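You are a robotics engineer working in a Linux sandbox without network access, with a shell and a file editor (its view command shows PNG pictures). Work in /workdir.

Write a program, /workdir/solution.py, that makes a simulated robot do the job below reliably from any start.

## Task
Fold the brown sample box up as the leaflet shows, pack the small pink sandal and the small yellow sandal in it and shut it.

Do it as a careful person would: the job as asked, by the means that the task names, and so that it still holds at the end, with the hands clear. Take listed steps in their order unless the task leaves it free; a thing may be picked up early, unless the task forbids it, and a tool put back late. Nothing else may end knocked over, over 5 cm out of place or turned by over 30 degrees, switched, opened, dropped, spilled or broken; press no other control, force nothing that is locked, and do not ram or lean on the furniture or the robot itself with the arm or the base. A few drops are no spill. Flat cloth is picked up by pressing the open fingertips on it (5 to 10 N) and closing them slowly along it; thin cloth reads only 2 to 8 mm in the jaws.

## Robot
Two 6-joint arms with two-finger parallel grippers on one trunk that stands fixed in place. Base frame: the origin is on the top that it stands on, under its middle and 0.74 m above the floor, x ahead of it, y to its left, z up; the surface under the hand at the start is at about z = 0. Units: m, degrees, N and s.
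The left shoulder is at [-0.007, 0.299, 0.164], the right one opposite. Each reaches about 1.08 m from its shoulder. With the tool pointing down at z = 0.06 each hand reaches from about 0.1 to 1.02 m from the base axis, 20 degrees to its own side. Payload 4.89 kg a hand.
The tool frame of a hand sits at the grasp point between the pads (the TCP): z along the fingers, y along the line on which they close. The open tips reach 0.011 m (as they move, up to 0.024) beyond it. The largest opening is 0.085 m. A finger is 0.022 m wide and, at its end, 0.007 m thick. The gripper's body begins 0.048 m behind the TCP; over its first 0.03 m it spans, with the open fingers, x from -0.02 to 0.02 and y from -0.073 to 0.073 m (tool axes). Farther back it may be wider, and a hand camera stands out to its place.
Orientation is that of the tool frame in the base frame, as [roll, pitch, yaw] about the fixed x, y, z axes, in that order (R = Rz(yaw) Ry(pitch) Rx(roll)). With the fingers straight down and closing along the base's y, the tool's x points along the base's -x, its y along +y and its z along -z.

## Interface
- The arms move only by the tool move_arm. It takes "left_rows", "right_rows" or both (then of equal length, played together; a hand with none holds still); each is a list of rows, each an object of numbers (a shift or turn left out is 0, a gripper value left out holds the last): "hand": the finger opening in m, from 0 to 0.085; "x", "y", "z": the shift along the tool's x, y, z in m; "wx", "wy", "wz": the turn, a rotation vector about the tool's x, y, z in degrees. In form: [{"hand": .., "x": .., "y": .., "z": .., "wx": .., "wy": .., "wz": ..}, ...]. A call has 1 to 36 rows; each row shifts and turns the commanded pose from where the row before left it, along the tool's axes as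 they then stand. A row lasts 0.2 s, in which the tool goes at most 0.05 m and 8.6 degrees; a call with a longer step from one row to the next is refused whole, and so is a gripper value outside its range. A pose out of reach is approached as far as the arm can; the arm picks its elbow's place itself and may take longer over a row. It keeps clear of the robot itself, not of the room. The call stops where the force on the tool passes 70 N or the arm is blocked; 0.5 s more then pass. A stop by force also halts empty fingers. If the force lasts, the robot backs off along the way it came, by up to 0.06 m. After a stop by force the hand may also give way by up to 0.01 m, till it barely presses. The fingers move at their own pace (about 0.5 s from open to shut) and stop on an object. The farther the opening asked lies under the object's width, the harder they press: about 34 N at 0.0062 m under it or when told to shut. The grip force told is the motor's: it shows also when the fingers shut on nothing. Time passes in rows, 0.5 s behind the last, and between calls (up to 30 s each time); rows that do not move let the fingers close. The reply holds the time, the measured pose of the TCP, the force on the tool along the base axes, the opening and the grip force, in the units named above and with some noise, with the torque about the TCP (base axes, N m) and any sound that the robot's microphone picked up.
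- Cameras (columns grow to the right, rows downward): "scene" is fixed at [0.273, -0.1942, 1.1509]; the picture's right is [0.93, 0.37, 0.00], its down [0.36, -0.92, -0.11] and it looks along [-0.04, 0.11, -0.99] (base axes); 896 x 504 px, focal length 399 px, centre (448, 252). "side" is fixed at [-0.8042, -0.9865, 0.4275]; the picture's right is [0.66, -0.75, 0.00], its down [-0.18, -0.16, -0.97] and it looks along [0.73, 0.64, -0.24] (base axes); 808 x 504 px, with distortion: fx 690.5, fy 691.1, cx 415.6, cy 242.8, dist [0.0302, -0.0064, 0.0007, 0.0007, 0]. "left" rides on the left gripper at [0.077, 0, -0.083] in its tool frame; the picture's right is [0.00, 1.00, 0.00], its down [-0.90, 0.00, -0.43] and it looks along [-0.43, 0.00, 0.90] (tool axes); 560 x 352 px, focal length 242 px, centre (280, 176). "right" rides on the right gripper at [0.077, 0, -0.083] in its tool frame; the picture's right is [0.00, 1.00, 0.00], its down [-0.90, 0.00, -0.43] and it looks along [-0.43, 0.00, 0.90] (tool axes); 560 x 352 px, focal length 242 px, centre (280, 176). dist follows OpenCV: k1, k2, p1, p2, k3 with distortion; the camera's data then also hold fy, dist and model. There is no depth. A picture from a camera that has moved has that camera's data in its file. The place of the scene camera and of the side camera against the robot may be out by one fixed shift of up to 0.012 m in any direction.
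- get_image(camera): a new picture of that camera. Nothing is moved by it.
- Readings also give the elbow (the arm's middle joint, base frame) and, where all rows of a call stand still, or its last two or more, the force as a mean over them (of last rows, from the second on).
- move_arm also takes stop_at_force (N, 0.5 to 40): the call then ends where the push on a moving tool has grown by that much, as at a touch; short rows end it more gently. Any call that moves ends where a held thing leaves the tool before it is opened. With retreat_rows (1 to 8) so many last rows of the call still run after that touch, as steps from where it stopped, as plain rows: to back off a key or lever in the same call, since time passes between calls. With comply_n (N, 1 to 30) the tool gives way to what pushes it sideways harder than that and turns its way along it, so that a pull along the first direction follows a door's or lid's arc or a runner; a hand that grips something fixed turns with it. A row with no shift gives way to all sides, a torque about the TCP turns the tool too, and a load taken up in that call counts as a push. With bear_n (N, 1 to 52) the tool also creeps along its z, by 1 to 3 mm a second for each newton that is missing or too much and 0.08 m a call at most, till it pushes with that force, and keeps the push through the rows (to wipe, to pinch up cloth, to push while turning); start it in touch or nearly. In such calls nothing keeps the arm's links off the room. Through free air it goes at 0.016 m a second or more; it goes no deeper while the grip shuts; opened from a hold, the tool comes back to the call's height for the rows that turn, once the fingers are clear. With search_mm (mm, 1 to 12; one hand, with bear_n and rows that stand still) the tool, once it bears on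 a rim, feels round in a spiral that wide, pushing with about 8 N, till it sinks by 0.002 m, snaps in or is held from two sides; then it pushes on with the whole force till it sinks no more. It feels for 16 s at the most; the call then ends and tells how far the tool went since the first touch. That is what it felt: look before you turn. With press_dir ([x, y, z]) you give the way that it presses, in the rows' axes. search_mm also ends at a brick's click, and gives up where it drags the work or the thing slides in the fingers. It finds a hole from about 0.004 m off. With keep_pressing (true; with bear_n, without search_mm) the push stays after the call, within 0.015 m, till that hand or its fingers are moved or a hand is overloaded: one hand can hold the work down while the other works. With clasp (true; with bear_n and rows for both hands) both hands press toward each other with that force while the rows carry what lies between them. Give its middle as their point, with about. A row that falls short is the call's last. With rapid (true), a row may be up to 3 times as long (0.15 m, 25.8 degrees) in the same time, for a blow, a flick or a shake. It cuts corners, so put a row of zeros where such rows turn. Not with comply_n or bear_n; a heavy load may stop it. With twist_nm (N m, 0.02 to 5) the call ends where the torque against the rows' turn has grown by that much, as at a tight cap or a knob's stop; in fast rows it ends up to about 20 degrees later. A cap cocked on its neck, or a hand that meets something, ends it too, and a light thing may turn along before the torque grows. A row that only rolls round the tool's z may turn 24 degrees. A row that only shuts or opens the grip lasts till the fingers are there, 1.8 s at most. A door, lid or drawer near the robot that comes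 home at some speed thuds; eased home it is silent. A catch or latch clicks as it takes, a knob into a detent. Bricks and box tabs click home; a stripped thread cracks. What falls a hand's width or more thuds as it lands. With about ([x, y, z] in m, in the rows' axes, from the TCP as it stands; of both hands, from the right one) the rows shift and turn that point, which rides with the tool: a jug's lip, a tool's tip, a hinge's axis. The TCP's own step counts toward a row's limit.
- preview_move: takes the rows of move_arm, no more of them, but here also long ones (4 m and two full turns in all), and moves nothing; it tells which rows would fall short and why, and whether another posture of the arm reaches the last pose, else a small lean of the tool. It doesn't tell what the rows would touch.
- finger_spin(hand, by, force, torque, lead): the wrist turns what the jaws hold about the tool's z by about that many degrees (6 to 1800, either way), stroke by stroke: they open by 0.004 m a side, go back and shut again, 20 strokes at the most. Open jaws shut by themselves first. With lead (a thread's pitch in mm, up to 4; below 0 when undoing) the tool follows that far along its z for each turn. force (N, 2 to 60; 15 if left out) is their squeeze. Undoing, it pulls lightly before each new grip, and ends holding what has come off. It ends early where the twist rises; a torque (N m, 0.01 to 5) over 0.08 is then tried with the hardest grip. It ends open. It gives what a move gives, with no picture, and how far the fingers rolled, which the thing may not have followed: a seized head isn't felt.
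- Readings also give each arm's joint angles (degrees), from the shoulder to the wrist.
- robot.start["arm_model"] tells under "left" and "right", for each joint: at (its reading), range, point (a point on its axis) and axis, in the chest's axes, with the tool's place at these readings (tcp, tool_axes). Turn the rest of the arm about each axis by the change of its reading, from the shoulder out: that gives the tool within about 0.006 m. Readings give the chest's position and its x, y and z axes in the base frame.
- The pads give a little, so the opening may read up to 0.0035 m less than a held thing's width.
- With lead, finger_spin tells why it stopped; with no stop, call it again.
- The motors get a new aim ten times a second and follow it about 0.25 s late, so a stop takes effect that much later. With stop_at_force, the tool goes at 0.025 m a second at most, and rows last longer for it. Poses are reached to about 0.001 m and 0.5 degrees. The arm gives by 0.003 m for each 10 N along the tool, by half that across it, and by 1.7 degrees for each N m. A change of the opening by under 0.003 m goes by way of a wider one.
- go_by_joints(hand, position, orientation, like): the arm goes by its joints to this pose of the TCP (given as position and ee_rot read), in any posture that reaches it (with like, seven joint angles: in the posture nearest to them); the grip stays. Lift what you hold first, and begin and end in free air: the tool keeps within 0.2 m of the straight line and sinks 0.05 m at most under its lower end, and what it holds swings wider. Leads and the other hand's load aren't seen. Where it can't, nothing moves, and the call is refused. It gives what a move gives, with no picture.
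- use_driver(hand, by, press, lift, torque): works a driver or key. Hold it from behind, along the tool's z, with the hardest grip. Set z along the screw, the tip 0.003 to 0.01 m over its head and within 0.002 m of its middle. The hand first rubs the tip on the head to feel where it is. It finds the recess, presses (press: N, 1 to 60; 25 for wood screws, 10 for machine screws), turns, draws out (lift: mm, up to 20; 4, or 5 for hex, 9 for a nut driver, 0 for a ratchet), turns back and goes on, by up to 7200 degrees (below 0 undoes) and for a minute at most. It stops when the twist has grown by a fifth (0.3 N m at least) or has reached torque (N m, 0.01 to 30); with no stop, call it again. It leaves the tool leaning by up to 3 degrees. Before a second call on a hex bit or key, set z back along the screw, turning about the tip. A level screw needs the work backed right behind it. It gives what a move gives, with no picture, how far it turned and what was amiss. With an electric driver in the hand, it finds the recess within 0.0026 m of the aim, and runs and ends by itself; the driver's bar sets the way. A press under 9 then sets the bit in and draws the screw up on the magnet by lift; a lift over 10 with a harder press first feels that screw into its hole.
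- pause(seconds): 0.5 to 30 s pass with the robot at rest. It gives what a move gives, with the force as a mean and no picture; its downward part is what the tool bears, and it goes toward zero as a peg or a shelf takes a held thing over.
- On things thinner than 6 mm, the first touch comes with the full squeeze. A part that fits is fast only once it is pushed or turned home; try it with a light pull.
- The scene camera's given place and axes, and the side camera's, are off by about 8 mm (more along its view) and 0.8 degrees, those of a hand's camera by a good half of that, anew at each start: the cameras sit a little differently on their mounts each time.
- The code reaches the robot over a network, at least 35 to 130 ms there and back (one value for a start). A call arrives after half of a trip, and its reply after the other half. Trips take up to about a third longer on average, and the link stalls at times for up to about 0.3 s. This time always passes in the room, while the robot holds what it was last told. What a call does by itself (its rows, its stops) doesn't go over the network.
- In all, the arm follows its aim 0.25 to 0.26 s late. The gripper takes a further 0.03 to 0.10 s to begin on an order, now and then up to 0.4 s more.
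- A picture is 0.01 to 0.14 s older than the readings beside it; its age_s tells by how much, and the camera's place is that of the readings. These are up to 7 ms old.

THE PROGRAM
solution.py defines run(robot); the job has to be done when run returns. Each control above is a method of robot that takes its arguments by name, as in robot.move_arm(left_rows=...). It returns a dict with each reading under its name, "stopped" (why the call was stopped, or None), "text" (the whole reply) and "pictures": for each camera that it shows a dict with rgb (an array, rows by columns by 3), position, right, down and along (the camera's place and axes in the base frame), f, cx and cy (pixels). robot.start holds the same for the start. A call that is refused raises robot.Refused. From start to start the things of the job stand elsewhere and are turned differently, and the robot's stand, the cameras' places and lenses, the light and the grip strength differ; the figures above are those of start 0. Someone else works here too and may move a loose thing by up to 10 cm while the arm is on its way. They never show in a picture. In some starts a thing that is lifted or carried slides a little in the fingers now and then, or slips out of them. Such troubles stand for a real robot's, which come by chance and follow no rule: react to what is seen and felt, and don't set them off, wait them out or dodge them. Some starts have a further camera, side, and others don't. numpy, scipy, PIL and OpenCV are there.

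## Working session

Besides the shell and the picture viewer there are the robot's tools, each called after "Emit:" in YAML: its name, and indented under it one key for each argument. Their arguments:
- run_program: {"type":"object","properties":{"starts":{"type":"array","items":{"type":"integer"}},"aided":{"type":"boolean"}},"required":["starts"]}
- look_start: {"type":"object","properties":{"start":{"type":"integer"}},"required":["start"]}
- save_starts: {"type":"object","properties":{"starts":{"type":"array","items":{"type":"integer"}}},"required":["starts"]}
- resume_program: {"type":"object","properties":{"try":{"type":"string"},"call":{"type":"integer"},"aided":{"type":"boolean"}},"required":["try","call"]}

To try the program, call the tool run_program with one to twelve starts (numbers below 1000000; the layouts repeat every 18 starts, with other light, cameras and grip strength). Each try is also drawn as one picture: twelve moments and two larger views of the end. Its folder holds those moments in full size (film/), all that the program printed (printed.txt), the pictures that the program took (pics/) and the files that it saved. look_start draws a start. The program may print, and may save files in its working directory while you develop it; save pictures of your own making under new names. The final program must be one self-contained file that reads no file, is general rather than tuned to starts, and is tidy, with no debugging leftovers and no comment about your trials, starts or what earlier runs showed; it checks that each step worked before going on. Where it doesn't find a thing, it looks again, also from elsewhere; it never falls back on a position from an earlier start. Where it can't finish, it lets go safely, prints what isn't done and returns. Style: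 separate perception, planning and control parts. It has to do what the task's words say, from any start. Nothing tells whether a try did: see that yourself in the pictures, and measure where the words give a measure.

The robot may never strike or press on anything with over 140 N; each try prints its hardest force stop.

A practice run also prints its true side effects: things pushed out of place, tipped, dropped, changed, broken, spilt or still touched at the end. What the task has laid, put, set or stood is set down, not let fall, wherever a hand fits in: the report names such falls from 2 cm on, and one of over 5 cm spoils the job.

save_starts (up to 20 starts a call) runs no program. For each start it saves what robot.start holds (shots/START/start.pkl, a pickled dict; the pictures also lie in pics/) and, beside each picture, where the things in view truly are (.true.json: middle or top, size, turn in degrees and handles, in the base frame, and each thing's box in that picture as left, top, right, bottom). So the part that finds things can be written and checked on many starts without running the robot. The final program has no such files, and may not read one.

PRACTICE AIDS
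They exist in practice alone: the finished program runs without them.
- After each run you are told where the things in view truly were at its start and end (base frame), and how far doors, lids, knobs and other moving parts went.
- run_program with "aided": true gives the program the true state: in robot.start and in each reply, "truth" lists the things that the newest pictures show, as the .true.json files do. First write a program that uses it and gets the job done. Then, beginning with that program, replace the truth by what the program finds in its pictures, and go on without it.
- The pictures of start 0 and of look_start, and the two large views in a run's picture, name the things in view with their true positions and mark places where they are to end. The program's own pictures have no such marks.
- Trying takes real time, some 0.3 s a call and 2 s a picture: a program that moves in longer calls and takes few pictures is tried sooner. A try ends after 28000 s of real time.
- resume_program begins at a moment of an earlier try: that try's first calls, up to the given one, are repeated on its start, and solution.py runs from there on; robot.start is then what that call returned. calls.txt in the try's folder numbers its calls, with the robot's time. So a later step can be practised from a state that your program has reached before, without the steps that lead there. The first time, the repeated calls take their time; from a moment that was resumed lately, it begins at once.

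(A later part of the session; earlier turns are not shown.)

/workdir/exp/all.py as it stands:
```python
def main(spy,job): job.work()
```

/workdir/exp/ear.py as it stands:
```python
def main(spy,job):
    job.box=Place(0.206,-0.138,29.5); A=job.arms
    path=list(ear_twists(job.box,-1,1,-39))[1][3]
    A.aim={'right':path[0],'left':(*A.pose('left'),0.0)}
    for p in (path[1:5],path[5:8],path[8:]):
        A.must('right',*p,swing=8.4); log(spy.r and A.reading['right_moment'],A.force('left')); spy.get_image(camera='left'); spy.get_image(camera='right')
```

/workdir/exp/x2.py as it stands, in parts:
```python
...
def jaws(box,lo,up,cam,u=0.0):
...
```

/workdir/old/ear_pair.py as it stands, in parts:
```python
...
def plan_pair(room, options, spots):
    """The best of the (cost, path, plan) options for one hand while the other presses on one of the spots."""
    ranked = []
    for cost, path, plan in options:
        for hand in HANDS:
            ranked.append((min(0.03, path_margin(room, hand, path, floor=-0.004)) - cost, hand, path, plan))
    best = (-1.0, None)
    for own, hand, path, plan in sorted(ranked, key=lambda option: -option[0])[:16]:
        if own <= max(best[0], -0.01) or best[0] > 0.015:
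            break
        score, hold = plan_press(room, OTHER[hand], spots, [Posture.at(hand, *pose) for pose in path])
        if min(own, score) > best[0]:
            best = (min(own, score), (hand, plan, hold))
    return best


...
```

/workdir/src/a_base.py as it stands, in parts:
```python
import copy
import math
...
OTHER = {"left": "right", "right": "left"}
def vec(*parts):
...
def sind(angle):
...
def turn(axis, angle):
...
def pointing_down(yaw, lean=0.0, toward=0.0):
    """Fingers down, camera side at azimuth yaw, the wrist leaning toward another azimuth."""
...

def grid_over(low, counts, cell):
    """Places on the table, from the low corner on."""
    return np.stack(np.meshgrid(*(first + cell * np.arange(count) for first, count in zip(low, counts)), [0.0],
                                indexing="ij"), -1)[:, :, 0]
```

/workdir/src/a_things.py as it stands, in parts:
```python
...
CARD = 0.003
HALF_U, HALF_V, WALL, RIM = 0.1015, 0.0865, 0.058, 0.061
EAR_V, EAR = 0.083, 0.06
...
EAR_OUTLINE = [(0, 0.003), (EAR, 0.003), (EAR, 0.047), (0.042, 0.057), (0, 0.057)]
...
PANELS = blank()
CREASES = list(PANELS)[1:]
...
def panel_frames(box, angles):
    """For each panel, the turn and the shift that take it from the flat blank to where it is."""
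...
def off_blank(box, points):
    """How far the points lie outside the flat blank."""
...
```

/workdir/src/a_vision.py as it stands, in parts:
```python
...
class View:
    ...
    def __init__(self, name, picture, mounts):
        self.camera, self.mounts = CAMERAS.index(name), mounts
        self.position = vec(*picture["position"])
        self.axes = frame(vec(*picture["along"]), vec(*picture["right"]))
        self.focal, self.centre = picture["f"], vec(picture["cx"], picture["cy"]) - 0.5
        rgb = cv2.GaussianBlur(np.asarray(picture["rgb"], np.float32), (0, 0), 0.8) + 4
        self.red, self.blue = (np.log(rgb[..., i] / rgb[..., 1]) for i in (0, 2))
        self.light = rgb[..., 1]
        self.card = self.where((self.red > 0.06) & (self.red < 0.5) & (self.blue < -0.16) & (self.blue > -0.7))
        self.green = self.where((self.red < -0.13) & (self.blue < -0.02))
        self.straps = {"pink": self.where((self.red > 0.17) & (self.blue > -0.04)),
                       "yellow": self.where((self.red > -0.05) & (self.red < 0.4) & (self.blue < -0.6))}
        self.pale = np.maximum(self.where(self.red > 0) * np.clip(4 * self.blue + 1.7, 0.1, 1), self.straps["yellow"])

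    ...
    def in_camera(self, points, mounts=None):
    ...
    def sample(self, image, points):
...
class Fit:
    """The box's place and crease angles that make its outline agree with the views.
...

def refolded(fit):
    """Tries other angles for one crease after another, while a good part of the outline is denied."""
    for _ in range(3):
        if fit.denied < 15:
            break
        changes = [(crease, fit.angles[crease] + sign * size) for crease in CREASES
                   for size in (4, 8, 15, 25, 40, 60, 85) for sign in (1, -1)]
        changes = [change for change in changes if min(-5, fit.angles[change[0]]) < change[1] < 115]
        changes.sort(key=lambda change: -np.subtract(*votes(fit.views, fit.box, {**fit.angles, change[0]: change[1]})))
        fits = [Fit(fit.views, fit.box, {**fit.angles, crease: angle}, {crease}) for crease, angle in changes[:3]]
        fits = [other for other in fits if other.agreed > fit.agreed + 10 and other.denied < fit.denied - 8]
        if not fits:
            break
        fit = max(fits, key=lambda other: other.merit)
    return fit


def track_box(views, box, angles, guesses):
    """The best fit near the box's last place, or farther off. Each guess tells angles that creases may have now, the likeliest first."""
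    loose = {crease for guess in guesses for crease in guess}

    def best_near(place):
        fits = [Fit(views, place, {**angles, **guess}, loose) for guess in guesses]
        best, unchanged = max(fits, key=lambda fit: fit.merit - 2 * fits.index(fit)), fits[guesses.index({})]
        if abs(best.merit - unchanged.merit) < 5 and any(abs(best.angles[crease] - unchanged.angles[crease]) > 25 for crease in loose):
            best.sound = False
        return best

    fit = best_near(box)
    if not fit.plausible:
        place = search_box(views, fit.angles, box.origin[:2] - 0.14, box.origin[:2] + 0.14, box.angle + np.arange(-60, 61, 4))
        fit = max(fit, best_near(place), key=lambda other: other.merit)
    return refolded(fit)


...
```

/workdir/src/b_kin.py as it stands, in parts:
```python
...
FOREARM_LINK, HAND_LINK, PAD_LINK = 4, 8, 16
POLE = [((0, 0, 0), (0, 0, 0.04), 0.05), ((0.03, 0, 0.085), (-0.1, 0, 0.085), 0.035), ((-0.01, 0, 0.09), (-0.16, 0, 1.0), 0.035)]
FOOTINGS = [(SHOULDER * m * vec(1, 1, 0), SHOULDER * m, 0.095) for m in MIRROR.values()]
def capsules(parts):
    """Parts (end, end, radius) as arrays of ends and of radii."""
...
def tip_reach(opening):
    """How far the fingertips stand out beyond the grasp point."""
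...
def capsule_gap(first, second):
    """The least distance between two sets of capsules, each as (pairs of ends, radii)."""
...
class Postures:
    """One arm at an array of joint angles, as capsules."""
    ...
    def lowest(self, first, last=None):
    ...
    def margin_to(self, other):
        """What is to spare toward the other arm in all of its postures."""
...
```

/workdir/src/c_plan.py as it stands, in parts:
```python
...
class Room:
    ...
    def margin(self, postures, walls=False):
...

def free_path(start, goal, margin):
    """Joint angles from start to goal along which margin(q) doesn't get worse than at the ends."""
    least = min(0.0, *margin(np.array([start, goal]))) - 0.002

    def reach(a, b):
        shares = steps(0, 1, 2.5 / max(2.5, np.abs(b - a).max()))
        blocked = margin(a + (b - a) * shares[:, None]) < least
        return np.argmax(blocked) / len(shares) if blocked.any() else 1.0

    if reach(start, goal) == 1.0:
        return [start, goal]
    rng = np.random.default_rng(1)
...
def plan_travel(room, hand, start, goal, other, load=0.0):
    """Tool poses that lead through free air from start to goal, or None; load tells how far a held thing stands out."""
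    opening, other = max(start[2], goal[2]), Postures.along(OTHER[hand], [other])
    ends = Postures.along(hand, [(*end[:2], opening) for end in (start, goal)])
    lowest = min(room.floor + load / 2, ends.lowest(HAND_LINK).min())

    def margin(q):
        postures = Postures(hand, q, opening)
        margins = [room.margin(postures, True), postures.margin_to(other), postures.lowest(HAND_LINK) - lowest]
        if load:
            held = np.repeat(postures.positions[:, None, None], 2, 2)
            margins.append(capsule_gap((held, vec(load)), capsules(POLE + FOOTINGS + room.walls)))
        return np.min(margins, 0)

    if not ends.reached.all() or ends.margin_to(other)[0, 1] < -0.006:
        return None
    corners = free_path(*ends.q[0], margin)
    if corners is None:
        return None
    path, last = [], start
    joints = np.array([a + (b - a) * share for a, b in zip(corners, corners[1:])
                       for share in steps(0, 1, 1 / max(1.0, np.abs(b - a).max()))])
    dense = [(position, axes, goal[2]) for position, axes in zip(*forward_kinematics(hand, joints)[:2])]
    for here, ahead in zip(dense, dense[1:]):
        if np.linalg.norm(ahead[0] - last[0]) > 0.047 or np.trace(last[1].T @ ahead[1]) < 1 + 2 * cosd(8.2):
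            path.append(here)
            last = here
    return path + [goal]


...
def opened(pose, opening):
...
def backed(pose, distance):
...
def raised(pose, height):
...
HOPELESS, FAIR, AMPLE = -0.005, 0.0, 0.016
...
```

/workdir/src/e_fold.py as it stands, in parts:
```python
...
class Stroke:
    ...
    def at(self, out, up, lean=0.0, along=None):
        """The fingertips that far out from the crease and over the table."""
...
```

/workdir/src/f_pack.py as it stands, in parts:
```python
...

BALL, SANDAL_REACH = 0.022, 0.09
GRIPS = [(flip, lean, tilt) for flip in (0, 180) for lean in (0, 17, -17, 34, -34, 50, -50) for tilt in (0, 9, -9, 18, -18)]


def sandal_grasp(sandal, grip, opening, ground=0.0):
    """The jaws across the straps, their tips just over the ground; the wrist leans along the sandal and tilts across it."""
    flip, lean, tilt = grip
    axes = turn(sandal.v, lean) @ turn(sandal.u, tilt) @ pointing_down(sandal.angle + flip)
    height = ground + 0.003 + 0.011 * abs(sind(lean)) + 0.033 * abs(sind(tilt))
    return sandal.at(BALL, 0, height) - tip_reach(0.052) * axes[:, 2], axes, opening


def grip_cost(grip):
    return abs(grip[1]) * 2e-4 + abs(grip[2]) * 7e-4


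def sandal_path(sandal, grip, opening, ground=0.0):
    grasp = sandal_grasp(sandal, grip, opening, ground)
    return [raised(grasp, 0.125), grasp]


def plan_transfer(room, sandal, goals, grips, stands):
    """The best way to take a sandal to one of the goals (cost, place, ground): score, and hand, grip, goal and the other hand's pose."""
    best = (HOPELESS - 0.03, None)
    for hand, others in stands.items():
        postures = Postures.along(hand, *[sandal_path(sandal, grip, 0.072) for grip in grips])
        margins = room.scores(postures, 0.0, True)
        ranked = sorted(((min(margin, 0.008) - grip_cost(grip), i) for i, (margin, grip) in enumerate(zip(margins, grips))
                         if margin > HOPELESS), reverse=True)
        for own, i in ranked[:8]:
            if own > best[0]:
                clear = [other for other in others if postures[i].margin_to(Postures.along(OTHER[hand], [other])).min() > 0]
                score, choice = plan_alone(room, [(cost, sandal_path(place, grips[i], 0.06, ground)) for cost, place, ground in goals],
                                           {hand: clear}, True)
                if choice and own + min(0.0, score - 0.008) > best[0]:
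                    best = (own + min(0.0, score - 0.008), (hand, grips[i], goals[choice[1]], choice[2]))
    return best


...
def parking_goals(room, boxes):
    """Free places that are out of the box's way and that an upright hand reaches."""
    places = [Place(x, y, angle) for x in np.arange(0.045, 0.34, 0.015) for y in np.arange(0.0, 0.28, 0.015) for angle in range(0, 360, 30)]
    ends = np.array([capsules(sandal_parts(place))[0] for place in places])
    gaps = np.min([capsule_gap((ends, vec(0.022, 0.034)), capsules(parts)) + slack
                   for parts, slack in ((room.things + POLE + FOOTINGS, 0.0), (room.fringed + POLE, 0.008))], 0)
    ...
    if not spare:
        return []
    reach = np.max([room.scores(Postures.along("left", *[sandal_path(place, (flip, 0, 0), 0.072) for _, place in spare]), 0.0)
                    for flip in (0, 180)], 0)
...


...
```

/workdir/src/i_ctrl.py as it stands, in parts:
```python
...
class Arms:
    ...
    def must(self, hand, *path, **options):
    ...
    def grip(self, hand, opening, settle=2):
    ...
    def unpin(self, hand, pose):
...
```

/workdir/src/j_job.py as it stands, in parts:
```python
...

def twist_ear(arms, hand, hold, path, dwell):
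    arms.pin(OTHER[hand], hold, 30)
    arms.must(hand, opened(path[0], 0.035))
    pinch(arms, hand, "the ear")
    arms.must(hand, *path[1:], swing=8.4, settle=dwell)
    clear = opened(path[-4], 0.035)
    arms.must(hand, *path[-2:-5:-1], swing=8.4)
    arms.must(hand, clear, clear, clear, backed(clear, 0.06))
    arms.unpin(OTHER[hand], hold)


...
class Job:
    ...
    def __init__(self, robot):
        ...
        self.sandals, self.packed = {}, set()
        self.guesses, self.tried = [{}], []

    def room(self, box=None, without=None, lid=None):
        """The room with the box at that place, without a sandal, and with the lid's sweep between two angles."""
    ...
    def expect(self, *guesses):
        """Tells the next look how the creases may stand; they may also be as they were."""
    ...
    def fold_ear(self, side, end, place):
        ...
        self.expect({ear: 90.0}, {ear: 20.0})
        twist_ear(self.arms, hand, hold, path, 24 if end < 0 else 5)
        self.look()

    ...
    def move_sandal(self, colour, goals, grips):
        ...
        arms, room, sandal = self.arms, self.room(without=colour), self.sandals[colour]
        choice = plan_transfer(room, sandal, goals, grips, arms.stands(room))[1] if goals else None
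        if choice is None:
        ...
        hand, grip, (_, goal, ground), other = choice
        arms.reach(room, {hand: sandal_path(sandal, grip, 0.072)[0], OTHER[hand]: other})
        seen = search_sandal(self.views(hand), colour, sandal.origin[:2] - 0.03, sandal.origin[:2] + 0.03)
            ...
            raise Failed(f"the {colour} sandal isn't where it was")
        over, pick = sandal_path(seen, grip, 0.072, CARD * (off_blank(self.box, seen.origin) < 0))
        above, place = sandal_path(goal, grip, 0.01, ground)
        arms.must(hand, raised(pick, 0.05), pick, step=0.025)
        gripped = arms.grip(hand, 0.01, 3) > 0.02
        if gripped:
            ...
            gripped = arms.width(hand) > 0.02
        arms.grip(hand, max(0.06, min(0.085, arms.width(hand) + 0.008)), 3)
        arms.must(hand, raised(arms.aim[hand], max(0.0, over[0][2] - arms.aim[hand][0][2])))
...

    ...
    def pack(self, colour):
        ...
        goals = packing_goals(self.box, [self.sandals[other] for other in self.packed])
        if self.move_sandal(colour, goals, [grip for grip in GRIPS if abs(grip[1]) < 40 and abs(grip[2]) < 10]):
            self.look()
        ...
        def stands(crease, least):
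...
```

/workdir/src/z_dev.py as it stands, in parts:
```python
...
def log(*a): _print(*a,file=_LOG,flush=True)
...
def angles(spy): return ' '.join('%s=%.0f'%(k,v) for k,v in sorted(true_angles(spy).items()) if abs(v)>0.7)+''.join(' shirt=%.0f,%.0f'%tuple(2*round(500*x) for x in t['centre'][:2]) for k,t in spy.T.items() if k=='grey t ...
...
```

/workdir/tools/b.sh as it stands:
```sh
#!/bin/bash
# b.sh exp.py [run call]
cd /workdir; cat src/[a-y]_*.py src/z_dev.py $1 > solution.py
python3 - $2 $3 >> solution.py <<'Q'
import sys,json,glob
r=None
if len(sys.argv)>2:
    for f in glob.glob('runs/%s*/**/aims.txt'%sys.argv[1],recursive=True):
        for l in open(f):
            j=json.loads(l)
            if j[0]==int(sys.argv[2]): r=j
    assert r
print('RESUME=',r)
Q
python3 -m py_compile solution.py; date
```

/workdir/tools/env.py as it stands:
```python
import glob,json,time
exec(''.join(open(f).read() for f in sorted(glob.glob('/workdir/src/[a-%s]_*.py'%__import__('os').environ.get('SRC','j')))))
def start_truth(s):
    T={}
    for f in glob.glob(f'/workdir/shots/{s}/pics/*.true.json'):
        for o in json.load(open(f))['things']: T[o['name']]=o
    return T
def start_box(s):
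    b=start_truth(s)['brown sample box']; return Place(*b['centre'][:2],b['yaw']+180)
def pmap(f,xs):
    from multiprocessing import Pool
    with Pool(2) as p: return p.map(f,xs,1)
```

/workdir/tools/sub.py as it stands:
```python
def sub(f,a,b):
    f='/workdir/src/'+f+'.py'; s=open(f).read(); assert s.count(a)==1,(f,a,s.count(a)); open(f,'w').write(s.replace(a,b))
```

```bash
cd /workdir; cat src/z_dev.py; cat /tmp/ear.py; cat tools/looks.py; cat tools/mock.py
```

```text
import time, pickle, json, sys, base64, traceback
np.set_printoptions(suppress=True,linewidth=200)
_AIM=open('aims.txt','w'); _LOG=open('log.txt','w')
def log(*a): _print(*a,file=_LOG,flush=True)
_print=print; _T0=time.time(); LIMIT=1800
def print(*a): log('PRINT',*a); _print(*a)
SHORT={'front':'fw','top':'wt','inner':'iw','back':'bw','lid':'lid','flap':'lf'}
for _s,_n in ((1,'l'),(-1,'r')): SHORT.update({('side',_s):_n+'s',('wing',_s):_n+'lw',('ear',_s,1):_n+'fe',('ear',_s,-1):_n+'be'})
class Spy:
    def __init__(s,robot):
        s.job=None; s.r=robot; s.start=robot.start; s.n=0; s.T={}; s.take(robot.start); s.Refused=robot.Refused; s.t=0; s.last=''
    def mark(s):
        j=s.job; d={k:v for k,v in vars(j).items() if k not in('robot','arms') and not callable(v)}
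        P=lambda p:p and (*map(float,p.origin[:2]),float(p.angle))
        d['box']=P(j.box); d['sandals']={c:P(p) for c,p in j.sandals.items()}; d['aim']=j.arms.aim
        _print(json.dumps([s.n,base64.b64encode(pickle.dumps(d)).decode()]),file=_AIM,flush=True)
    def take(s,rep):
        if 'truth' in rep: s.T.update({t['name'].replace('brown sample box','').strip() or 'box':t for t in rep['truth']})
        s.t=rep.get('time',getattr(s,'t',0))
    def __getattr__(s,k):
        def f(**kw):
            if time.time()-_T0>LIMIT: raise TimeoutError('WATCHDOG')
            t0=time.time(); rep=getattr(s.r,k)(**kw); t0=time.time()-t0
            if k!='preview_move': s.n+=1
            s.take(rep)
            if k=='move_arm':
                who=[fr for fr in traceback.extract_stack() if fr.name not in('f','send','move','must','grip','settle','push','bear_down')][-1]
                nt=[l[:170] for l in rep['text'].split('\n') if l and not re.match(r'(time|left_|right_|chest|left joints|right joints)',l) and 'stops so far' not in l]
                h=[h for h in HANDS if h+'_rows' in kw][0]; B=s.job.box or Place(0,0,0); A=angles(s); old=set(s.last.split()); s.last=A; x=s.T.get('box')
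                log(' #%d'%s.n,who.name,h[0],len(kw[h+'_rows']),(B.local(np.array(rep[h+'_position']))*1000).round().astype(int),'F',(np.array(rep[h+'_contact_force'])@B.axes).round().astype(int),'w%.1f'%(rep[h+'_gripper_width']*1000),
                    x and (B.local(np.array(x['centre']))[:2]*1000).round().astype(int),x and round(wrap(x['yaw']+180-B.angle)),x and x['tilt'] or '',' '.join(a for a in A.split() if a not in old),'SLOW%.0f'%t0 if t0>6+len(kw[h+'_rows']) else '',*nt)
            return rep
        return f
def true_angles(spy): return {(''.join(w[0] for w in k.split()) if ' ' in k else k):v['now'] for k,v in spy.T.items() if 'now' in v}
def angles(spy): return ' '.join('%s=%.0f'%(k,v) for k,v in sorted(true_angles(spy).items()) if abs(v)>0.7)+''.join(' shirt=%.0f,%.0f'%tuple(2*round(500*x) for x in t['centre'][:2]) for k,t in spy.T.items() if k=='grey t-shirt')
def true_box(spy):
    T=spy.T; b=T['box']; az=b['yaw']+180; B=Place(*b['centre'][:2],az); d=[]
    for k,t in T.items():
        if k in('lid flap','inner wall','lid') and 'pivot' in t and t['pivot'][2]<0.006:
            l=B.local(np.array(t['pivot'])); d.append((l[1],l[0]))
    if d:
        d=np.array(d); az-=math.degrees((d[:,0]*d[:,1]).sum()/(d[:,0]**2).sum())
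    return Place(*b['centre'][:2],az)
def true_sandal(spy,c):
    t=spy.T.get('small %s sandal'%c); return t and Place(*t['centre'][:2],t['yaw'])
fmt=lambda p:p and '(%.0f,%.0f,%.1f)'%(*p.origin[:2]*1000,p.angle)
dif=lambda a,b:a and b and '[%.1f %.1f %.1f]'%(*b.local(a.origin)[:2]*1000,wrap(a.angle-b.angle))
def begin(robot):
    spy=Spy(robot); job=spy.job=Job(spy); G=globals()
    if RESUME:
        spy.n=RESUME[0]; d=pickle.loads(base64.b64decode(RESUME[1])); job.arms.aim=d.pop('aim'); vars(job).update(d)
        job.box=job.box and Place(*job.box); job.sandals={c:Place(*p) for c,p in job.sandals.items()}
    def wrapf(name,after):
        old=G[name]
        def new(*a,**k):
            t=time.time(); r=old(*a,**k); after(r,time.time()-t,*a); return r
        G[name]=new
    def seen(f,t,*a):
        A=true_angles(spy)
        log('FIT #%d t%.0f'%(spy.n,spy.t),fmt(f.box),'box' in spy.T and dif(f.box,true_box(spy)),f.agreed,f.denied,(f.spread[:3]*(1000,1000,1)).round(1),'' if f.sound else 'UNSOUND',
            ' '.join('%s=%.0f/%.0f'%(SHORT[c],v,A.get(SHORT[c],999)) for c,v in f.angles.items() if abs(v)>2 or abs(A.get(SHORT[c],0))>2).replace('/999',''),'%.1fs'%t)
    wrapf('track_box',seen)
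    wrapf('plan_pair',lambda r,t,*a:log('pair',round(r[0],3),r[1] and (r[1][0],int(r[1][1]),int(r[1][2])),'%.1fs'%t))
    wrapf('plan_transfer',lambda r,t,*a:log('transfer',round(r[0],3),r[1] and (r[1][:2],fmt(r[1][2][1])),'%.1fs'%t))
    wrapf('plan_legs',lambda r,t,*a:(t>2 or r is None) and log('legs',r and [h for h,p in r],'%.1fs'%t))
    def ss(r,t,views,c,low,high):
        T=true_sandal(spy,c)
        if high[0]-low[0]<0.2 or (r and T and not r.near(T,0.012,10)): log('sandal',c,fmt(r),dif(r,T),T and (spy.T['small %s sandal'%c]['centre'][2],spy.T['small %s sandal'%c]['tilt']))
    wrapf('search_sandal',ss)
    old=job.persist
    def persist(what,done,action,*a):
        def act():
            log('STEP',what,'#%d t%.0f'%(spy.n,spy.t),time.strftime('%X'),fmt(job.box),'box' in spy.T and dif(job.box,true_box(spy))); spy.mark(); action()
        old(what,done,act,*a)
    job.persist=persist
    return spy,job
def run(robot):
    spy,job=begin(robot)
    try: main(spy,job)
    except Exception as e: log('EXC',repr(e)[:300],[(f.name,f.lineno) for f in traceback.extract_tb(e.__traceback__)])
    spy.mark(); log('END #%d t%.0f'%(spy.n,spy.t),time.strftime('%X'),angles(spy))
exec(open('/workdir/tools/looks.py').read())
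def ear_scores(views,box,angles,ear,turns):
    i=list(PANELS).index(ear); _,side,end=ear; out=[]
    spots=np.array([[(side*(HALF_U+0.057),end*(EAR_V+far),CARD/2+off) for far in np.linspace(0.008,0.042,35)] for off in (0,0.005,-0.005)])
    for a in turns:
        axes,origins=panel_frames(box,{**angles,ear:a}); pts=spots@axes[i].T+origins[i]; t=0
        for v in views:
            if v.camera==0: continue
            L=np.log(v.sample(v.light,pts)+1); ok=(v.sample(v.card+v.green,pts[1:])>0.7).all(0)&(v.in_camera(pts[0])[:,2]>0.05)
            r=np.abs(L[0,6:]+L[0,:-6]-2*L[0,3:-3])*ok[3:-3]
            t=max(t,np.median(r))
        out.append(t)
    return np.array(out)
for run in ('072_start5','072_start4','072_start24','072_start30'):
    prev=None
    for n,f,box,est,tru,M in looks(run):
        if tru['side',-1]<60 or tru['front']>5 or n>250: continue
        views,_=views_of(f,M); T=np.arange(-48,112,2.); o=[]
        for ear in [c for c in CREASES if c[0]=='ear']:
            s=ear_scores(views,box,est,ear,T); b=T[s.argmax()]; new=prev and abs(prev[ear]-tru[ear])>20
            if new or s.max()>0.1: o.append('%s%s%d/%d %.2f'%('NEW'*bool(new),'*' if abs(b-tru[ear])>10 else ' ',b,tru[ear],s.max()))
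        prev=tru
        print(n,len(f),' |'.join(o),end=' ## ')
    print()
exec(open('/workdir/tools/visenv.py').read())
import base64
SHORT={'front':'fw','top':'wt','inner':'iw','back':'bw','lid':'lid','flap':'lf'}
for _s,_n in ((1,'l'),(-1,'r')): SHORT.update({('side',_s):_n+'s',('wing',_s):_n+'lw',('ear',_s,1):_n+'fe',('ear',_s,-1):_n+'be'})
LONG={v:k for k,v in SHORT.items()}
def state(run,k=-1):
    L=[json.loads(l) for l in open(f'/workdir/runs/{run}/aims.txt')]; return pickle.loads(base64.b64decode(L[k][1]))
def looks(run):
    d=f'/workdir/runs/{run}'; fs=[f for f in sorted(glob.glob(d+'/pics/*.png')) if '/000_' not in f]
    ns=[int(l.split()[0]) for l in open(d+'/calls.txt') if 'get_image' in l]; pic=dict(zip(ns,fs)); M=state(run)['mounts']
    for l in open(d+'/log.txt'):
        if l.startswith('FIT'):
            n=int(l.split()[1][1:]); x,y,a=map(float,re.search(r'\((.*?)\)',l)[1].split(','))
            est,tru=dict(FLAT),dict(FLAT)
            for k,e,t in re.findall(r'(\w+)=(-?\d+)(?:/(-?\d+))?',l): est[LONG[k]]=float(e); tru[LONG[k]]=float(t or e)
            f=[pic[i] for i in range(n-2,n+1) if i in pic]
            yield n,f,Place(x/1000,y/1000,a),est,tru,M
exec(open('/workdir/tools/visenv.py').read())
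import traceback
OUT=[]
def print(*a): OUT.append(' '.join(map(str,a)))
fmt=lambda p:p and '(%.0f,%.0f,%.0f)'%(*p.origin[:2]*1000,p.angle)
class Rob:
    class Refused(Exception): pass
    def __init__(s,st): s.start=st
    def pause(s,**k): pass
class MArms(Arms):
    rows=0; calls=0
    def pose(s,h): return s.aim[h][:2] if hasattr(s,'aim') else Arms.pose(s,h)
    def width(s,h): return 0.085 if not hasattr(s,'aim') else {0.0:0.003,0.004:0.01,0.01:0.052}.get(s.aim[h][2],s.aim[h][2])
    def force(s,h): return vec(0,0,50)
    def send(s,h,poses,**o):
        s.rows+=len(poses); s.calls+=1; s.aim[h]=poses[-1]; s.reading={'text':'click click','stopped':None}
        if not Postures.along(h,poses).reached.all(): print('  UNREACHED',h,traceback.extract_stack()[-4].name)
        return None,len(poses)
def raise_panel(arms,hand,hold,stroke,angle): arms.pin(OTHER[hand],hold,40); arms.must(hand,stroke.start,*stroke.arc(15,85,7))
rng=np.random.default_rng(0)
class MJob(Job):
    def views(s,*c): return [None]
    def look(s):
        s.angles.update(s.guesses[0]); s.guesses=[{}]; s.box=Place(*(s.box.origin[:2]+rng.normal(0,0.0012,2)),s.box.angle+rng.normal(0,0.4))
    def survey(s):
        s.box=start_box(s.s); t=s.box.at(0.02,0.02)
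        for hand in HANDS[::-1]:
            s.arms.reach(s.room(), {OTHER[hand]: RESTS[OTHER[hand]][-1]})
            for d,y in ((0.36,180),(0.3,-90),(0.27,0)): s.peer(t,d,y,(hand,))
        s.peer(vec(0.16,0.14,0),0.34,0,('left',))
        s.sandals={c:start_sandal(s.s,c) for c in COLOURS}; s.heaps=pickle.load(open('v/H%d.pkl'%(s.s if s.s in(0,6,13,3) else (13,3,0)[s.s%3]),'rb'))
    def carry(s,goal): Job.carry(s,goal); print('  carry',fmt(s.box))
    def drag(s,goal): Job.drag(s,goal); print('  DRAG',fmt(s.box))
    def persist(s,what,done,action,*a):
        def act(): print(what[:14],'t%.0f'%(s.arms.rows*0.2+s.arms.calls*0.65)); action()
        Job.persist(s,what,done,act,*a)
def search_sandal(v,c,low,high):
    return LAST.pop(0)
_pt,_pp,_pl=plan_transfer,plan_pair,plan_legs
LAST=[]
def plan_transfer(room,sandal,goals,grips,stands):
    t=time.time(); r=_pt(room,sandal,goals,grips,stands); print('  transfer',fmt(sandal),round(r[0]*1000),r[1] and (r[1][:2],fmt(r[1][2][1])),len(goals),'%.1fs'%(time.time()-t))
    if r[1]: LAST[:]=[sandal,r[1][2][1]]
    return r
def plan_pair(*a):
    r=_pp(*a); OUT[-1]+=' %d%s'%(r[0]*1000,'%s%d'%(r[1][0][0],r[1][1]) if r[1] else '-'); return r
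def plan_legs(*a):
    t=time.time(); r=_pl(*a); OUT[-1]+=' {%s%s}'%(''.join(h[0]+str(len(p)) for h,p in r) if r is not None else 'NONE','' if time.time()-t<2 else ' %.0fs'%(time.time()-t)) if r!=[] else ''; return r
def job(s):
    OUT[:]=['== %d'%s]; t=time.time(); j=MJob(Rob(pickle.load(open(f'shots/{s}/start.pkl','rb')))); j.arms=MArms(j.robot); j.s=s
    try: j.work(); print('DONE t%.0f'%(j.arms.rows*0.2+j.arms.calls*0.65),j.arms.calls,'%.0fs'%(time.time()-t))
    except Failed as e: print('FAILED',e)
    except Exception as e: print(traceback.format_exc())
    return '\n'.join(OUT)
if __name__=='__main__':
    for r in pmap(job,[int(a) for a in sys.argv[1:]] or range(18)): sys.stdout.write(r+'\n')
```

```bash
cd /workdir; cp -r src old/src_ctx11; cat > /tmp/p1.py <<'E'
exec(open('/workdir/tools/sub.py').read())
sub('a_base','''[1:]

def grid_over''','''[1:]


def grid_over''')
# ears
sub('a_vision','''def refolded(fit):
    """Tries other angles for one crease after another, while a good part of the outline is denied."""''','''def ear_angle(views, box, angles, ear):
    """The angle at which a hand's camera shows the flutes of the ear's upper edge; None if none does."""
    (_, side, end), panel, best = ear, list(PANELS).index(ear), (0.2, None)
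    lines = np.array([[(side * (HALF_U + EAR_OUTLINE[-1][1]), end * (EAR_V + far), CARD / 2 + aside)
                       for far in np.linspace(0.008, 0.042, 35)] for aside in (0, 0.005, -0.005)])
    for angle in np.arange(-48.0, 112.0, 2.0):
        axes, origins = panel_frames(box, {**angles, ear: angle})
        edge, *beside = lines @ axes[panel].T + origins[panel]
        for view in (view for view in views if view.camera):
            light = np.log(view.sample(view.light, edge) + 1)
            clear = (view.sample(view.known, np.array(beside)) > 0.7).all(0) & (view.in_camera(edge)[:, 2] > 0.05)
            ripple = np.median(np.abs(light[6:] + light[:-6] - 2 * light[3:-3]) * clear[3:-3])
            best = max(best, (ripple, angle), key=lambda scored: scored[0])
    return best[1]


def refolded(fit, loose):
    """Tries other angles for one crease after another, while a good part of the outline is denied."""''')
sub('a_vision','''sign * size) for crease in CREASES
''','''sign * size) for crease in CREASES if crease in loose or not fit.plausible
''')
sub('a_vision','''        self.straps = {''','''        self.known = self.card + self.green
        self.straps = {''')
sub('a_vision','''    return refolded(fit)
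''','''    fit = refolded(fit, loose)
    for ear in EARS:
        if fit.angles["side", ear[1]] > 60 and (ear in loose or 0 < angles[ear] < 70):
            seen = ear_angle(views, fit.box, fit.angles, ear)
            if seen is not None and abs(seen - fit.angles[ear]) > 10:
                other = Fit(views, fit.box, {**fit.angles, ear: seen})
                fit = other if other.merit > fit.merit - 8 else fit
    return fit
''')
sub('a_things','''SLABS = ''','''EARS = [crease for crease in CREASES if crease[0] == "ear"]
SLABS = ''')
sub('j_job','''def twist_ear(arms, hand, hold, path, dwell):
''','''def twist_ear(arms, hand, hold, path, dwell):
    """Turns an ear far enough in that it springs back to where it belongs; tells whether it stayed in the jaws."""
''')
sub('j_job','''    clear = opened(path[-4], 0.035)
    arms.must(hand, *path[-2:-5:-1], swing=8.4)
    arms.must(hand, clear, clear, clear, backed(clear, 0.06))
    arms.unpin(OTHER[hand], hold)
''','''    kept, clear = arms.width(hand) > 0.0012, opened(path[-4], 0.035)
    arms.must(hand, *path[-2:-5:-1], swing=8.4)
    arms.must(hand, clear, clear, clear, backed(clear, 0.06))
    arms.unpin(OTHER[hand], hold)
    return kept
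''')
sub('j_job','''        twist_ear(self.arms, hand, hold, path, 24 if end < 0 else 5)
''','''        if not twist_ear(self.arms, hand, hold, path, 24 if end < 0 else 5):
            self.expect({ear: 45.0}, {ear: 15.0})
''')
# travel margins per kind
sub('c_plan','''    """Joint angles from start to goal along which margin(q) doesn't get worse than at the ends."""
    least = min(0.0, *margin(np.array([start, goal]))) - 0.002
''','''    """Joint angles from start to goal along which none of margins(q) gets worse than at the ends."""
    least = margins(np.array([start, goal])).min(0, initial=0.0) - 0.002
''')
sub('c_plan','def free_path(start, goal, margin):','def free_path(start, goal, margins):')
sub('c_plan','''        blocked = margin(a + (b - a) * shares[:, None]) < least
''','''        blocked = (margins(a + (b - a) * shares[:, None]) < least).any(1)
''')
sub('c_plan','''    def margin(q):
        postures = Postures(hand, q, opening)
        margins = [room.margin(postures, True), postures.margin_to(other), postures.lowest(HAND_LINK) - lowest]
        if load:
            held = np.repeat(postures.positions[:, None, None], 2, 2)
            margins.append(capsule_gap((held, vec(load)), capsules(POLE + FOOTINGS + room.walls)))
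        return np.min(margins, 0)
''','''    def margins(q):
        postures = Postures(hand, q, opening)
        spare = [room.margin(postures, True), postures.margin_to(other) - 0.012, postures.lowest(HAND_LINK) - lowest]
        if load:
            held = np.repeat(postures.positions[:, None, None], 2, 2)
            spare.append(capsule_gap((held, vec(load)), capsules(POLE + FOOTINGS + room.walls)))
        return np.column_stack(spare)
''')
sub('c_plan','free_path(*ends.q[0], margin)','free_path(*ends.q[0], margins)')
# sandals
sub('f_pack','''BALL, SANDAL_REACH = 0.022, 0.09
GRIPS = [(flip, lean, tilt) for flip in (0, 180) for lean in (0, 17, -17, 34, -34, 50, -50) for tilt in (0, 9, -9, 18, -18)]


def sandal_grasp(sandal, grip, opening, ground=0.0):
    """The jaws across the straps, their tips just over the ground; the wrist leans along the sandal and tilts across it."""
    flip, lean, tilt = grip
    axes = turn(sandal.v, lean) @ turn(sandal.u, tilt) @ pointing_down(sandal.angle + flip)
    height = ground + 0.003 + 0.011 * abs(sind(lean)) + 0.033 * abs(sind(tilt))
    return sandal.at(BALL, 0, height) - tip_reach(0.052) * axes[:, 2], axes, opening


def grip_cost(grip):
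    return abs(grip[1]) * 2e-4 + abs(grip[2]) * 7e-4


def sandal_path(sandal, grip, opening, ground=0.0):
    grasp = sandal_grasp(sandal, grip, opening, ground)
    return [raised(grasp, 0.125), grasp]


def plan_transfer(room, sandal, goals, grips, stands):''','''SANDAL_REACH = 0.09
PARTS = {"straps": (0.022, 0.052), "heel": (-0.037, 0.038)}
Grip = collections.namedtuple("Grip", "part flip lean tilt")
GRIPS = [Grip(part, flip, lean, tilt) for part in PARTS for flip in (0, 180) for lean in (0, 17, -17, 34, -34, 50, -50)
         for tilt in (0, 9, -9, 18, -18) if part == "straps" or not tilt]


def sandal_path(sandal, grip, ground=0.0):
    """Open jaws over a part of the sandal, then round it; the wrist leans along the sandal and tilts across it."""
    along, width = PARTS[grip.part]
    axes = turn(sandal.v, grip.lean) @ turn(sandal.u, grip.tilt) @ pointing_down(sandal.angle + grip.flip)
    height = ground + 0.003 + 0.011 * abs(sind(grip.lean)) + 0.033 * abs(sind(grip.tilt))
    grasp = sandal.at(along, 0, height) - tip_reach(width) * axes[:, 2], axes, width + 0.014
    return [raised(grasp, 0.125), grasp]


def grip_cost(grip, barred):
    return abs(grip.lean) * 2e-4 + abs(grip.tilt) * 7e-4 + 0.025 * (grip.part == "heel") + 0.05 * (grip.part == barred)


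def plan_transfer(room, sandal, goals, grips, stands, barred=None):''')
sub('f_pack','''    best = (HOPELESS - 0.03, None)''','''    best = (-1.0, None)''')
sub('f_pack','sandal_path(sandal, grip, 0.072) for','sandal_path(sandal, grip) for')
sub('f_pack','grip_cost(grip), i)','grip_cost(grip, barred), i)')
sub('f_pack','grips[i], 0.06, ground)','grips[i], ground)')
sub('f_pack','sandal_path(place, (flip, 0, 0), 0.072)','sandal_path(place, Grip("straps", flip, 0, 0))')
sub('a_base','import copy','import collections\nimport copy')
sub('j_job','''        choice = plan_transfer(room, sandal, goals, grips, arms.stands(room))[1] if goals else None''','''        choice = plan_transfer(room, sandal, goals, grips, arms.stands(room), self.barred)[1] if goals else None''')
sub('j_job','sandal_path(sandal, grip, 0.072)[0]','sandal_path(sandal, grip)[0]')
sub('j_job','''        over, pick = sandal_path(seen, grip, 0.072, CARD * (off_blank(self.box, seen.origin) < 0))
        above, place = sandal_path(goal, grip, 0.01, ground)
        arms.must(hand, raised(pick, 0.05), pick, step=0.025)
        gripped''','''        over, pick = sandal_path(seen, grip, CARD * (off_blank(self.box, seen.origin) < 0))
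        above, place = (opened(pose, 0.01) for pose in sandal_path(goal, grip, ground))
        self.barred = grip.part
        arms.must(hand, raised(pick, 0.06), step=0.025)
        arms.must(hand, pick, step=0.005, stop_at_force=20)
        self.barred = None
        gripped''')
sub('j_job','arms.grip(hand, max(0.06, min(0.085, arms.width(hand) + 0.008)), 3)','arms.grip(hand, np.clip(arms.width(hand) + 0.008, pick[2] - 0.006, 0.085), 3)')
sub('j_job','abs(grip[1]) < 40 and abs(grip[2]) < 10','abs(grip.lean) < 40 and abs(grip.tilt) < 10')
sub('j_job','''        self.guesses, self.tried = [{}], []
''','''        self.guesses, self.tried, self.barred = [{}], [], None
''')
E
python3 /tmp/p1.py && cat tools/visenv.py && (time python3 tools/mock.py > /tmp/mock.txt 2>&1); grep -E "^==|DONE|FAILED|NONE|UNREACHED|Error|transfer" /tmp/mock.txt | cut -c1-170
```

```text
import os; os.environ['OPENBLAS_NUM_THREADS']='1'
exec(open('/workdir/tools/env.py').read())
import pickle,sys
np.set_printoptions(suppress=True,linewidth=200,precision=2)
def load(f):
    p=json.load(open(f[:-4]+'.json')); p['rgb']=cv2.imread(f)[...,::-1]; return p
def views_of(fs,M):
    pics=[load(f) for f in fs]; return [View(f.split('_')[-1][:-4],p,M) for f,p in zip(fs,pics)],pics
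def draw(fit,pics,out,cols=3,sc=1.0):
    ims=[]
    for v,p in zip(fit.views,pics):
        im=cv2.resize(np.ascontiguousarray(p['rgb'][...,::-1]),None,fx=2,fy=2,interpolation=cv2.INTER_CUBIC)
        pa,sp,px,n=outline(v,fit.frames(fit.state))
        if len(px):
            o=card_edges(v,px,n,3)
            for q,e in zip(px,o): cv2.circle(im,tuple(np.rint(q*2+0.5).astype(int)),2,(255,0,0) if np.isnan(e) else (255,255,255) if abs(e)<0.7 else (0,0,255),-1)
            if v.camera==0:
                c=np.clip(px.mean(0)*2-(560,352),0,(1792-1120,1008-704)).astype(int); im=im[c[1]:c[1]+704,c[0]:c[0]+1120]
        ims.append(cv2.resize(im[:704,:1120],None,fx=sc/2,fy=sc/2,interpolation=cv2.INTER_AREA))
    while len(ims)%cols: ims.append(0*ims[0])
    cv2.imwrite(out,np.vstack([np.hstack(ims[i:i+cols]) for i in range(0,len(ims),cols)]))
def start_sandal(s,c):
    t=start_truth(s).get('small %s sandal'%c); return t and Place(*t['centre'][:2],t['yaw'])
def err(a,b): return None if a is None or b is None else (np.append((a.origin-b.origin)[:2]*1000,wrap(a.angle-b.angle))).round(1)
== 0
    try: j.work(); print('DONE t%.0f'%(j.arms.rows*0.2+j.arms.calls*0.65),j.arms.calls,'%.0fs'%(time.time()-t))
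TypeError: plan_transfer() takes 5 positional arguments but 6 were given
== 1
    try: j.work(); print('DONE t%.0f'%(j.arms.rows*0.2+j.arms.calls*0.65),j.arms.calls,'%.0fs'%(time.time()-t))
TypeError: plan_transfer() takes 5 positional arguments but 6 were given
== 2
    try: j.work(); print('DONE t%.0f'%(j.arms.rows*0.2+j.arms.calls*0.65),j.arms.calls,'%.0fs'%(time.time()-t))
TypeError: plan_transfer() takes 5 positional arguments but 6 were given
== 3
    try: j.work(); print('DONE t%.0f'%(j.arms.rows*0.2+j.arms.calls*0.65),j.arms.calls,'%.0fs'%(time.time()-t))
TypeError: plan_transfer() takes 5 positional arguments but 6 were given
== 4
    try: j.work(); print('DONE t%.0f'%(j.arms.rows*0.2+j.arms.calls*0.65),j.arms.calls,'%.0fs'%(time.time()-t))
TypeError: plan_transfer() takes 5 positional arguments but 6 were given
== 5
    try: j.work(); print('DONE t%.0f'%(j.arms.rows*0.2+j.arms.calls*0.65),j.arms.calls,'%.0fs'%(time.time()-t))
TypeError: plan_transfer() takes 5 positional arguments but 6 were given
== 6
    try: j.work(); print('DONE t%.0f'%(j.arms.rows*0.2+j.arms.calls*0.65),j.arms.calls,'%.0fs'%(time.time()-t))
TypeError: plan_transfer() takes 5 positional arguments but 6 were given
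== 7
    try: j.work(); print('DONE t%.0f'%(j.arms.rows*0.2+j.arms.calls*0.65),j.arms.calls,'%.0fs'%(time.time()-t))
TypeError: plan_transfer() takes 5 positional arguments but 6 were given
== 8
    try: j.work(); print('DONE t%.0f'%(j.arms.rows*0.2+j.arms.calls*0.65),j.arms.calls,'%.0fs'%(time.time()-t))
TypeError: plan_transfer() takes 5 positional arguments but 6 were given
== 9
    try: j.work(); print('DONE t%.0f'%(j.arms.rows*0.2+j.arms.calls*0.65),j.arms.calls,'%.0fs'%(time.time()-t))
TypeError: plan_transfer() takes 5 positional arguments but 6 were given
== 10
    try: j.work(); print('DONE t%.0f'%(j.arms.rows*0.2+j.arms.calls*0.65),j.arms.calls,'%.0fs'%(time.time()-t))
TypeError: plan_transfer() takes 5 positional arguments but 6 were given
== 11
    try: j.work(); print('DONE t%.0f'%(j.arms.rows*0.2+j.arms.calls*0.65),j.arms.calls,'%.0fs'%(time.time()-t))
TypeError: plan_transfer() takes 5 positional arguments but 6 were given
== 12
    try: j.work(); print('DONE t%.0f'%(j.arms.rows*0.2+j.arms.calls*0.65),j.arms.calls,'%.0fs'%(time.time()-t))
TypeError: plan_transfer() takes 5 positional arguments but 6 were given
== 13
    try: j.work(); print('DONE t%.0f'%(j.arms.rows*0.2+j.arms.calls*0.65),j.arms.calls,'%.0fs'%(time.time()-t))
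TypeError: plan_transfer() takes 5 positional arguments but 6 were given
== 14
    try: j.work(); print('DONE t%.0f'%(j.arms.rows*0.2+j.arms.calls*0.65),j.arms.calls,'%.0fs'%(time.time()-t))
TypeError: plan_transfer() takes 5 positional arguments but 6 were given
== 15
    try: j.work(); print('DONE t%.0f'%(j.arms.rows*0.2+j.arms.calls*0.65),j.arms.calls,'%.0fs'%(time.time()-t))
TypeError: plan_transfer() takes 5 positional arguments but 6 were given
== 16
    try: j.work(); print('DONE t%.0f'%(j.arms.rows*0.2+j.arms.calls*0.65),j.arms.calls,'%.0fs'%(time.time()-t))
TypeError: plan_transfer() takes 5 positional arguments but 6 were given
== 17
    try: j.work(); print('DONE t%.0f'%(j.arms.rows*0.2+j.arms.calls*0.65),j.arms.calls,'%.0fs'%(time.time()-t))
TypeError: plan_transfer() takes 5 positional arguments but 6 were given
real	0m16.115s
user	0m29.122s
sys	0m0.679s
```

```bash
cd /workdir; sed -i 's/def plan_transfer(room,sandal,goals,grips,stands):/def plan_transfer(room,sandal,goals,grips,stands,b):/; s/_pt(room,sandal,goals,grips,stands)/_pt(room,sandal,goals,grips,stands,b)/; s/(r\[1\]\[:2\],fmt/(r[1][0],*r[1][1],fmt/' tools/mock.py; sed -i 's/(r\[1\]\[:2\],fmt/(r[1][0],*r[1][1],fmt/' src/z_dev.py; (time python3 tools/mock.py > /tmp/mock.txt 2>&1); grep -E "^==|^DONE|FAILED|NONE|UNREACHED|Error|transfer" /tmp/mock.txt | cut -c1-110 | tr '\n' ' ' | sed 's/==/\n==/g; s/transfer//g; s/  */ /g; s/{[^}]*}//g'; grep -o "{[^}]*s}" /tmp/mock.txt | tr '\n' ' '
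```

```text
== 0 (193,66,-149) 8 ('left', 'straps', 180, 0, 0, '(45,135,-120)') 16 0.1s   18l17 18l17   (45,135,-120) 0 ('left', 'straps', 180, 0, 0, '(163,-151,128)') 2 0.1s   DONE t491 193 29s 
== 1 (143,78,-32) 8 ('left', 'straps', 180, 0, 0, '(105,135,0)') 8 0.1s   18r11 18r11  (107,219,37) -2 ('left', 'straps', 180, -17, 9, '(215,-111,-53)') 4 0.1s   (105,135,0) 0 ('left', 'straps', 180, 0, 0, '(163,-151,128)') 2 0.1s   DONE t496 194 28s 
== 2 (154,43,-4) 8 ('left', 'straps', 180, 0, 0, '(45,120,30)') 14 0.1s    (132,197,99) -2 ('left', 'straps', 180, -17, -9, '(164,-152,-52)') 4 0.1s   (45,120,30) 0 ('left', 'straps', 0, 0, 0, '(217,-114,127)') 2 0.1s   DONE t509 199 29s 
== 3 (138,55,-23) 5 ('left', 'straps', 180, 17, 0, '(285,135,0)') 12 0.1s   18r17  (102,170,-8) 2 ('left', 'straps', 0, 0, 9, '(164,-152,128)') 4 0.1s   (285,135,0) -2 ('right', 'straps', 180, 0, 0, '(217,-114,-53)') 2 0.1s   DONE t499 199 31s 
== 4 (106,99,-174) 8 ('left', 'straps', 180, 0, 0, '(105,135,0)') 13 0.0s   24r19 24r19   (105,135,0) -3 ('left', 'straps', 0, 0, 0, '(217,-112,125)') 2 0.2s   DONE t486 192 26s 
== 5 (203,69,-21) 5 ('left', 'straps', 180, 17, 0, '(225,135,-180)') 10 0.1s    (68,202,-75) -2 ('left', 'straps', 180, 17, -9, '(215,-112,126)') 4 0.1s   (225,135,-180) 0 ('right', 'straps', 180, 0, -9, '(162,-152,-53)') 2 0.1s   DONE t531 200 30s 
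== 6 (262,76,-1) 8 ('left', 'straps', 180, 0, 0, '(285,135,-150)') 7 0.0s    (73,209,-63) -2 ('left', 'straps', 180, 17, -9, '(220,-113,127)') 4 0.1s   (285,135,-150) 0 ('right', 'straps', 0, 0, 0, '(166,-151,-53)') 2 0.2s   DONE t529 205 33s 
== 7 (113,90,-78) 8 ('left', 'straps', 180, 0, 0, '(45,135,-120)') 10 0.0s   20l3 20l3  (91,222,-2) -6 ('left', 'straps', 0, 0, 9, '(164,-154,127)') 4 0.1s   (45,135,-120) -4 ('left', 'straps', 180, 0, 0, '(218,-115,127)') 2 0.1s   DONE t491 195 27s 
== 8 (103,128,-9) 8 ('left', 'straps', 180, 0, 0, '(45,150,-150)') 17 0.0s   (133,50,0) 8 ('left', 'straps', 180, 0, 0, '(135,150,30)') 17 0.0s   17l17 17l17  (45,150,-150) 2 ('left', 'straps', 180, 0, -9, '(215,-113,128)') 4 0.1s   (135,150,30) 0 ('left', 'straps', 180, 0, 0, '(162,-156,128)') 2 0.1s   DONE t509 201 29s 
== 9 (210,25,-12) 7 ('left', 'straps', 180, 0, 0, '(45,165,-150)') 14 0.1s   20l16 20l16   30l0 30l0   (45,165,-150) 0 ('left', 'straps', 0, 0, 0, '(162,-155,128)') 2 0.1s   DONE t505 202 33s 
== 10 (133,50,0) 8 ('left', 'straps', 180, 0, 0, '(120,150,-150)') 15 0.0s   24l19 24l19   (120,150,-150) 0 ('left', 'straps', 0, 0, 0, '(160,-153,125)') 2 0.1s   DONE t494 193 29s 
== 11 (196,82,2) 8 ('left', 'straps', 180, 0, 0, '(165,150,-180)') 16 0.1s   19l6 19l6  (42,202,-178) 2 ('left', 'straps', 180, 0, -9, '(215,-112,127)') 4 0.1s   (165,150,-180) -2 ('left', 'straps', 180, 0, 0, '(162,-151,126)') 2 0.1s   DONE t487 192 30s 
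== 12 (211,113,2) 8 ('left', 'straps', 180, 0, 0, '(45,150,-150)') 15 0.0s   18l15 18l15   (255,120,-30) 2 ('left', 'straps', 180, 0, -9, '(219,-111,127)') 4 0.1s   (45,150,-150) 0 ('left', 'straps', 180, 0, 0, '(161,-149,127)') 2 0.1s   DONE t515 204 33s 
== 13 (133,50,0) 7 ('left', 'straps', 180, 0, 0, '(225,135,-180)') 17 0.1s    (104,170,-73) 2 ('left', 'straps', 0, 0, 9, '(166,-151,127)') 4 0.1s   (225,135,-180) 0 ('right', 'straps', 180, 0, 0, '(217,-109,-53)') 2 0.1s   DONE t533 202 25s 
== 14 (184,43,-8) 8 ('left', 'straps', 180, 0, 0, '(150,135,0)') 17 0.1s   24l18 24l18  (53,178,76) -2 ('left', 'straps', 180, -17, -9, '(163,-151,-53)') 4 0.1s   (150,135,0) 0 ('right', 'straps', 180, 0, 0, '(213,-112,127)') 2 0.1s   DONE t503 196 29s 
== 15 (132,32,17) 8 ('left', 'straps', 0, 0, 0, '(195,150,-180)') 18 0.0s   19r19 19r19  (56,183,-45) 2 ('left', 'straps', 0, 0, 9, '(162,-151,127)') 4 0.1s   (195,150,-180) 0 ('right', 'straps', 180, 0, 0, '(213,-111,-53)') 2 0.1s   DONE t501 194 27s 
== 16 (171,72,-11) 8 ('left', 'straps', 180, 0, 0, '(150,135,0)') 10 0.0s   18l14  (54,188,-176) 2 ('left', 'straps', 180, 0, -9, '(214,-113,127)') 4 0.1s   (150,135,0) 0 ('right', 'straps', 180, 0, 0, '(159,-150,-53)') 2 0.1s   DONE t512 201 31s 
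== 17 (156,5,15) 6 ('left', 'straps', 180, 0, 0, '(135,180,-30)') 17 0.1s    (59,162,145) 2 ('left', 'straps', 180, 0, -9, '(214,-110,128)') 4 0.1s   (135,180,-30) -2 ('left', 'straps', 180, 0, 0, '(159,-148,127)') 2 0.1s   DONE t511 198 31s {l14r12 3s} {l14r12 3s} {l13r27 2s} {r40l17 2s} {l12r14 3s} {l12r14 3s} {l15r14 4s} {l14r14 3s} {r42l13 2s} {l20r58l18 3s} {l14r13 3s} 
real	4m26.807s
user	7m48.695s
sys	0m34.073s
```

```bash
cd /workdir; sed -i 's/LIMIT=1800/LIMIT=2400/' src/z_dev.py; tools/b.sh exp/all.py
```

```text
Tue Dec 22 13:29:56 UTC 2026
```

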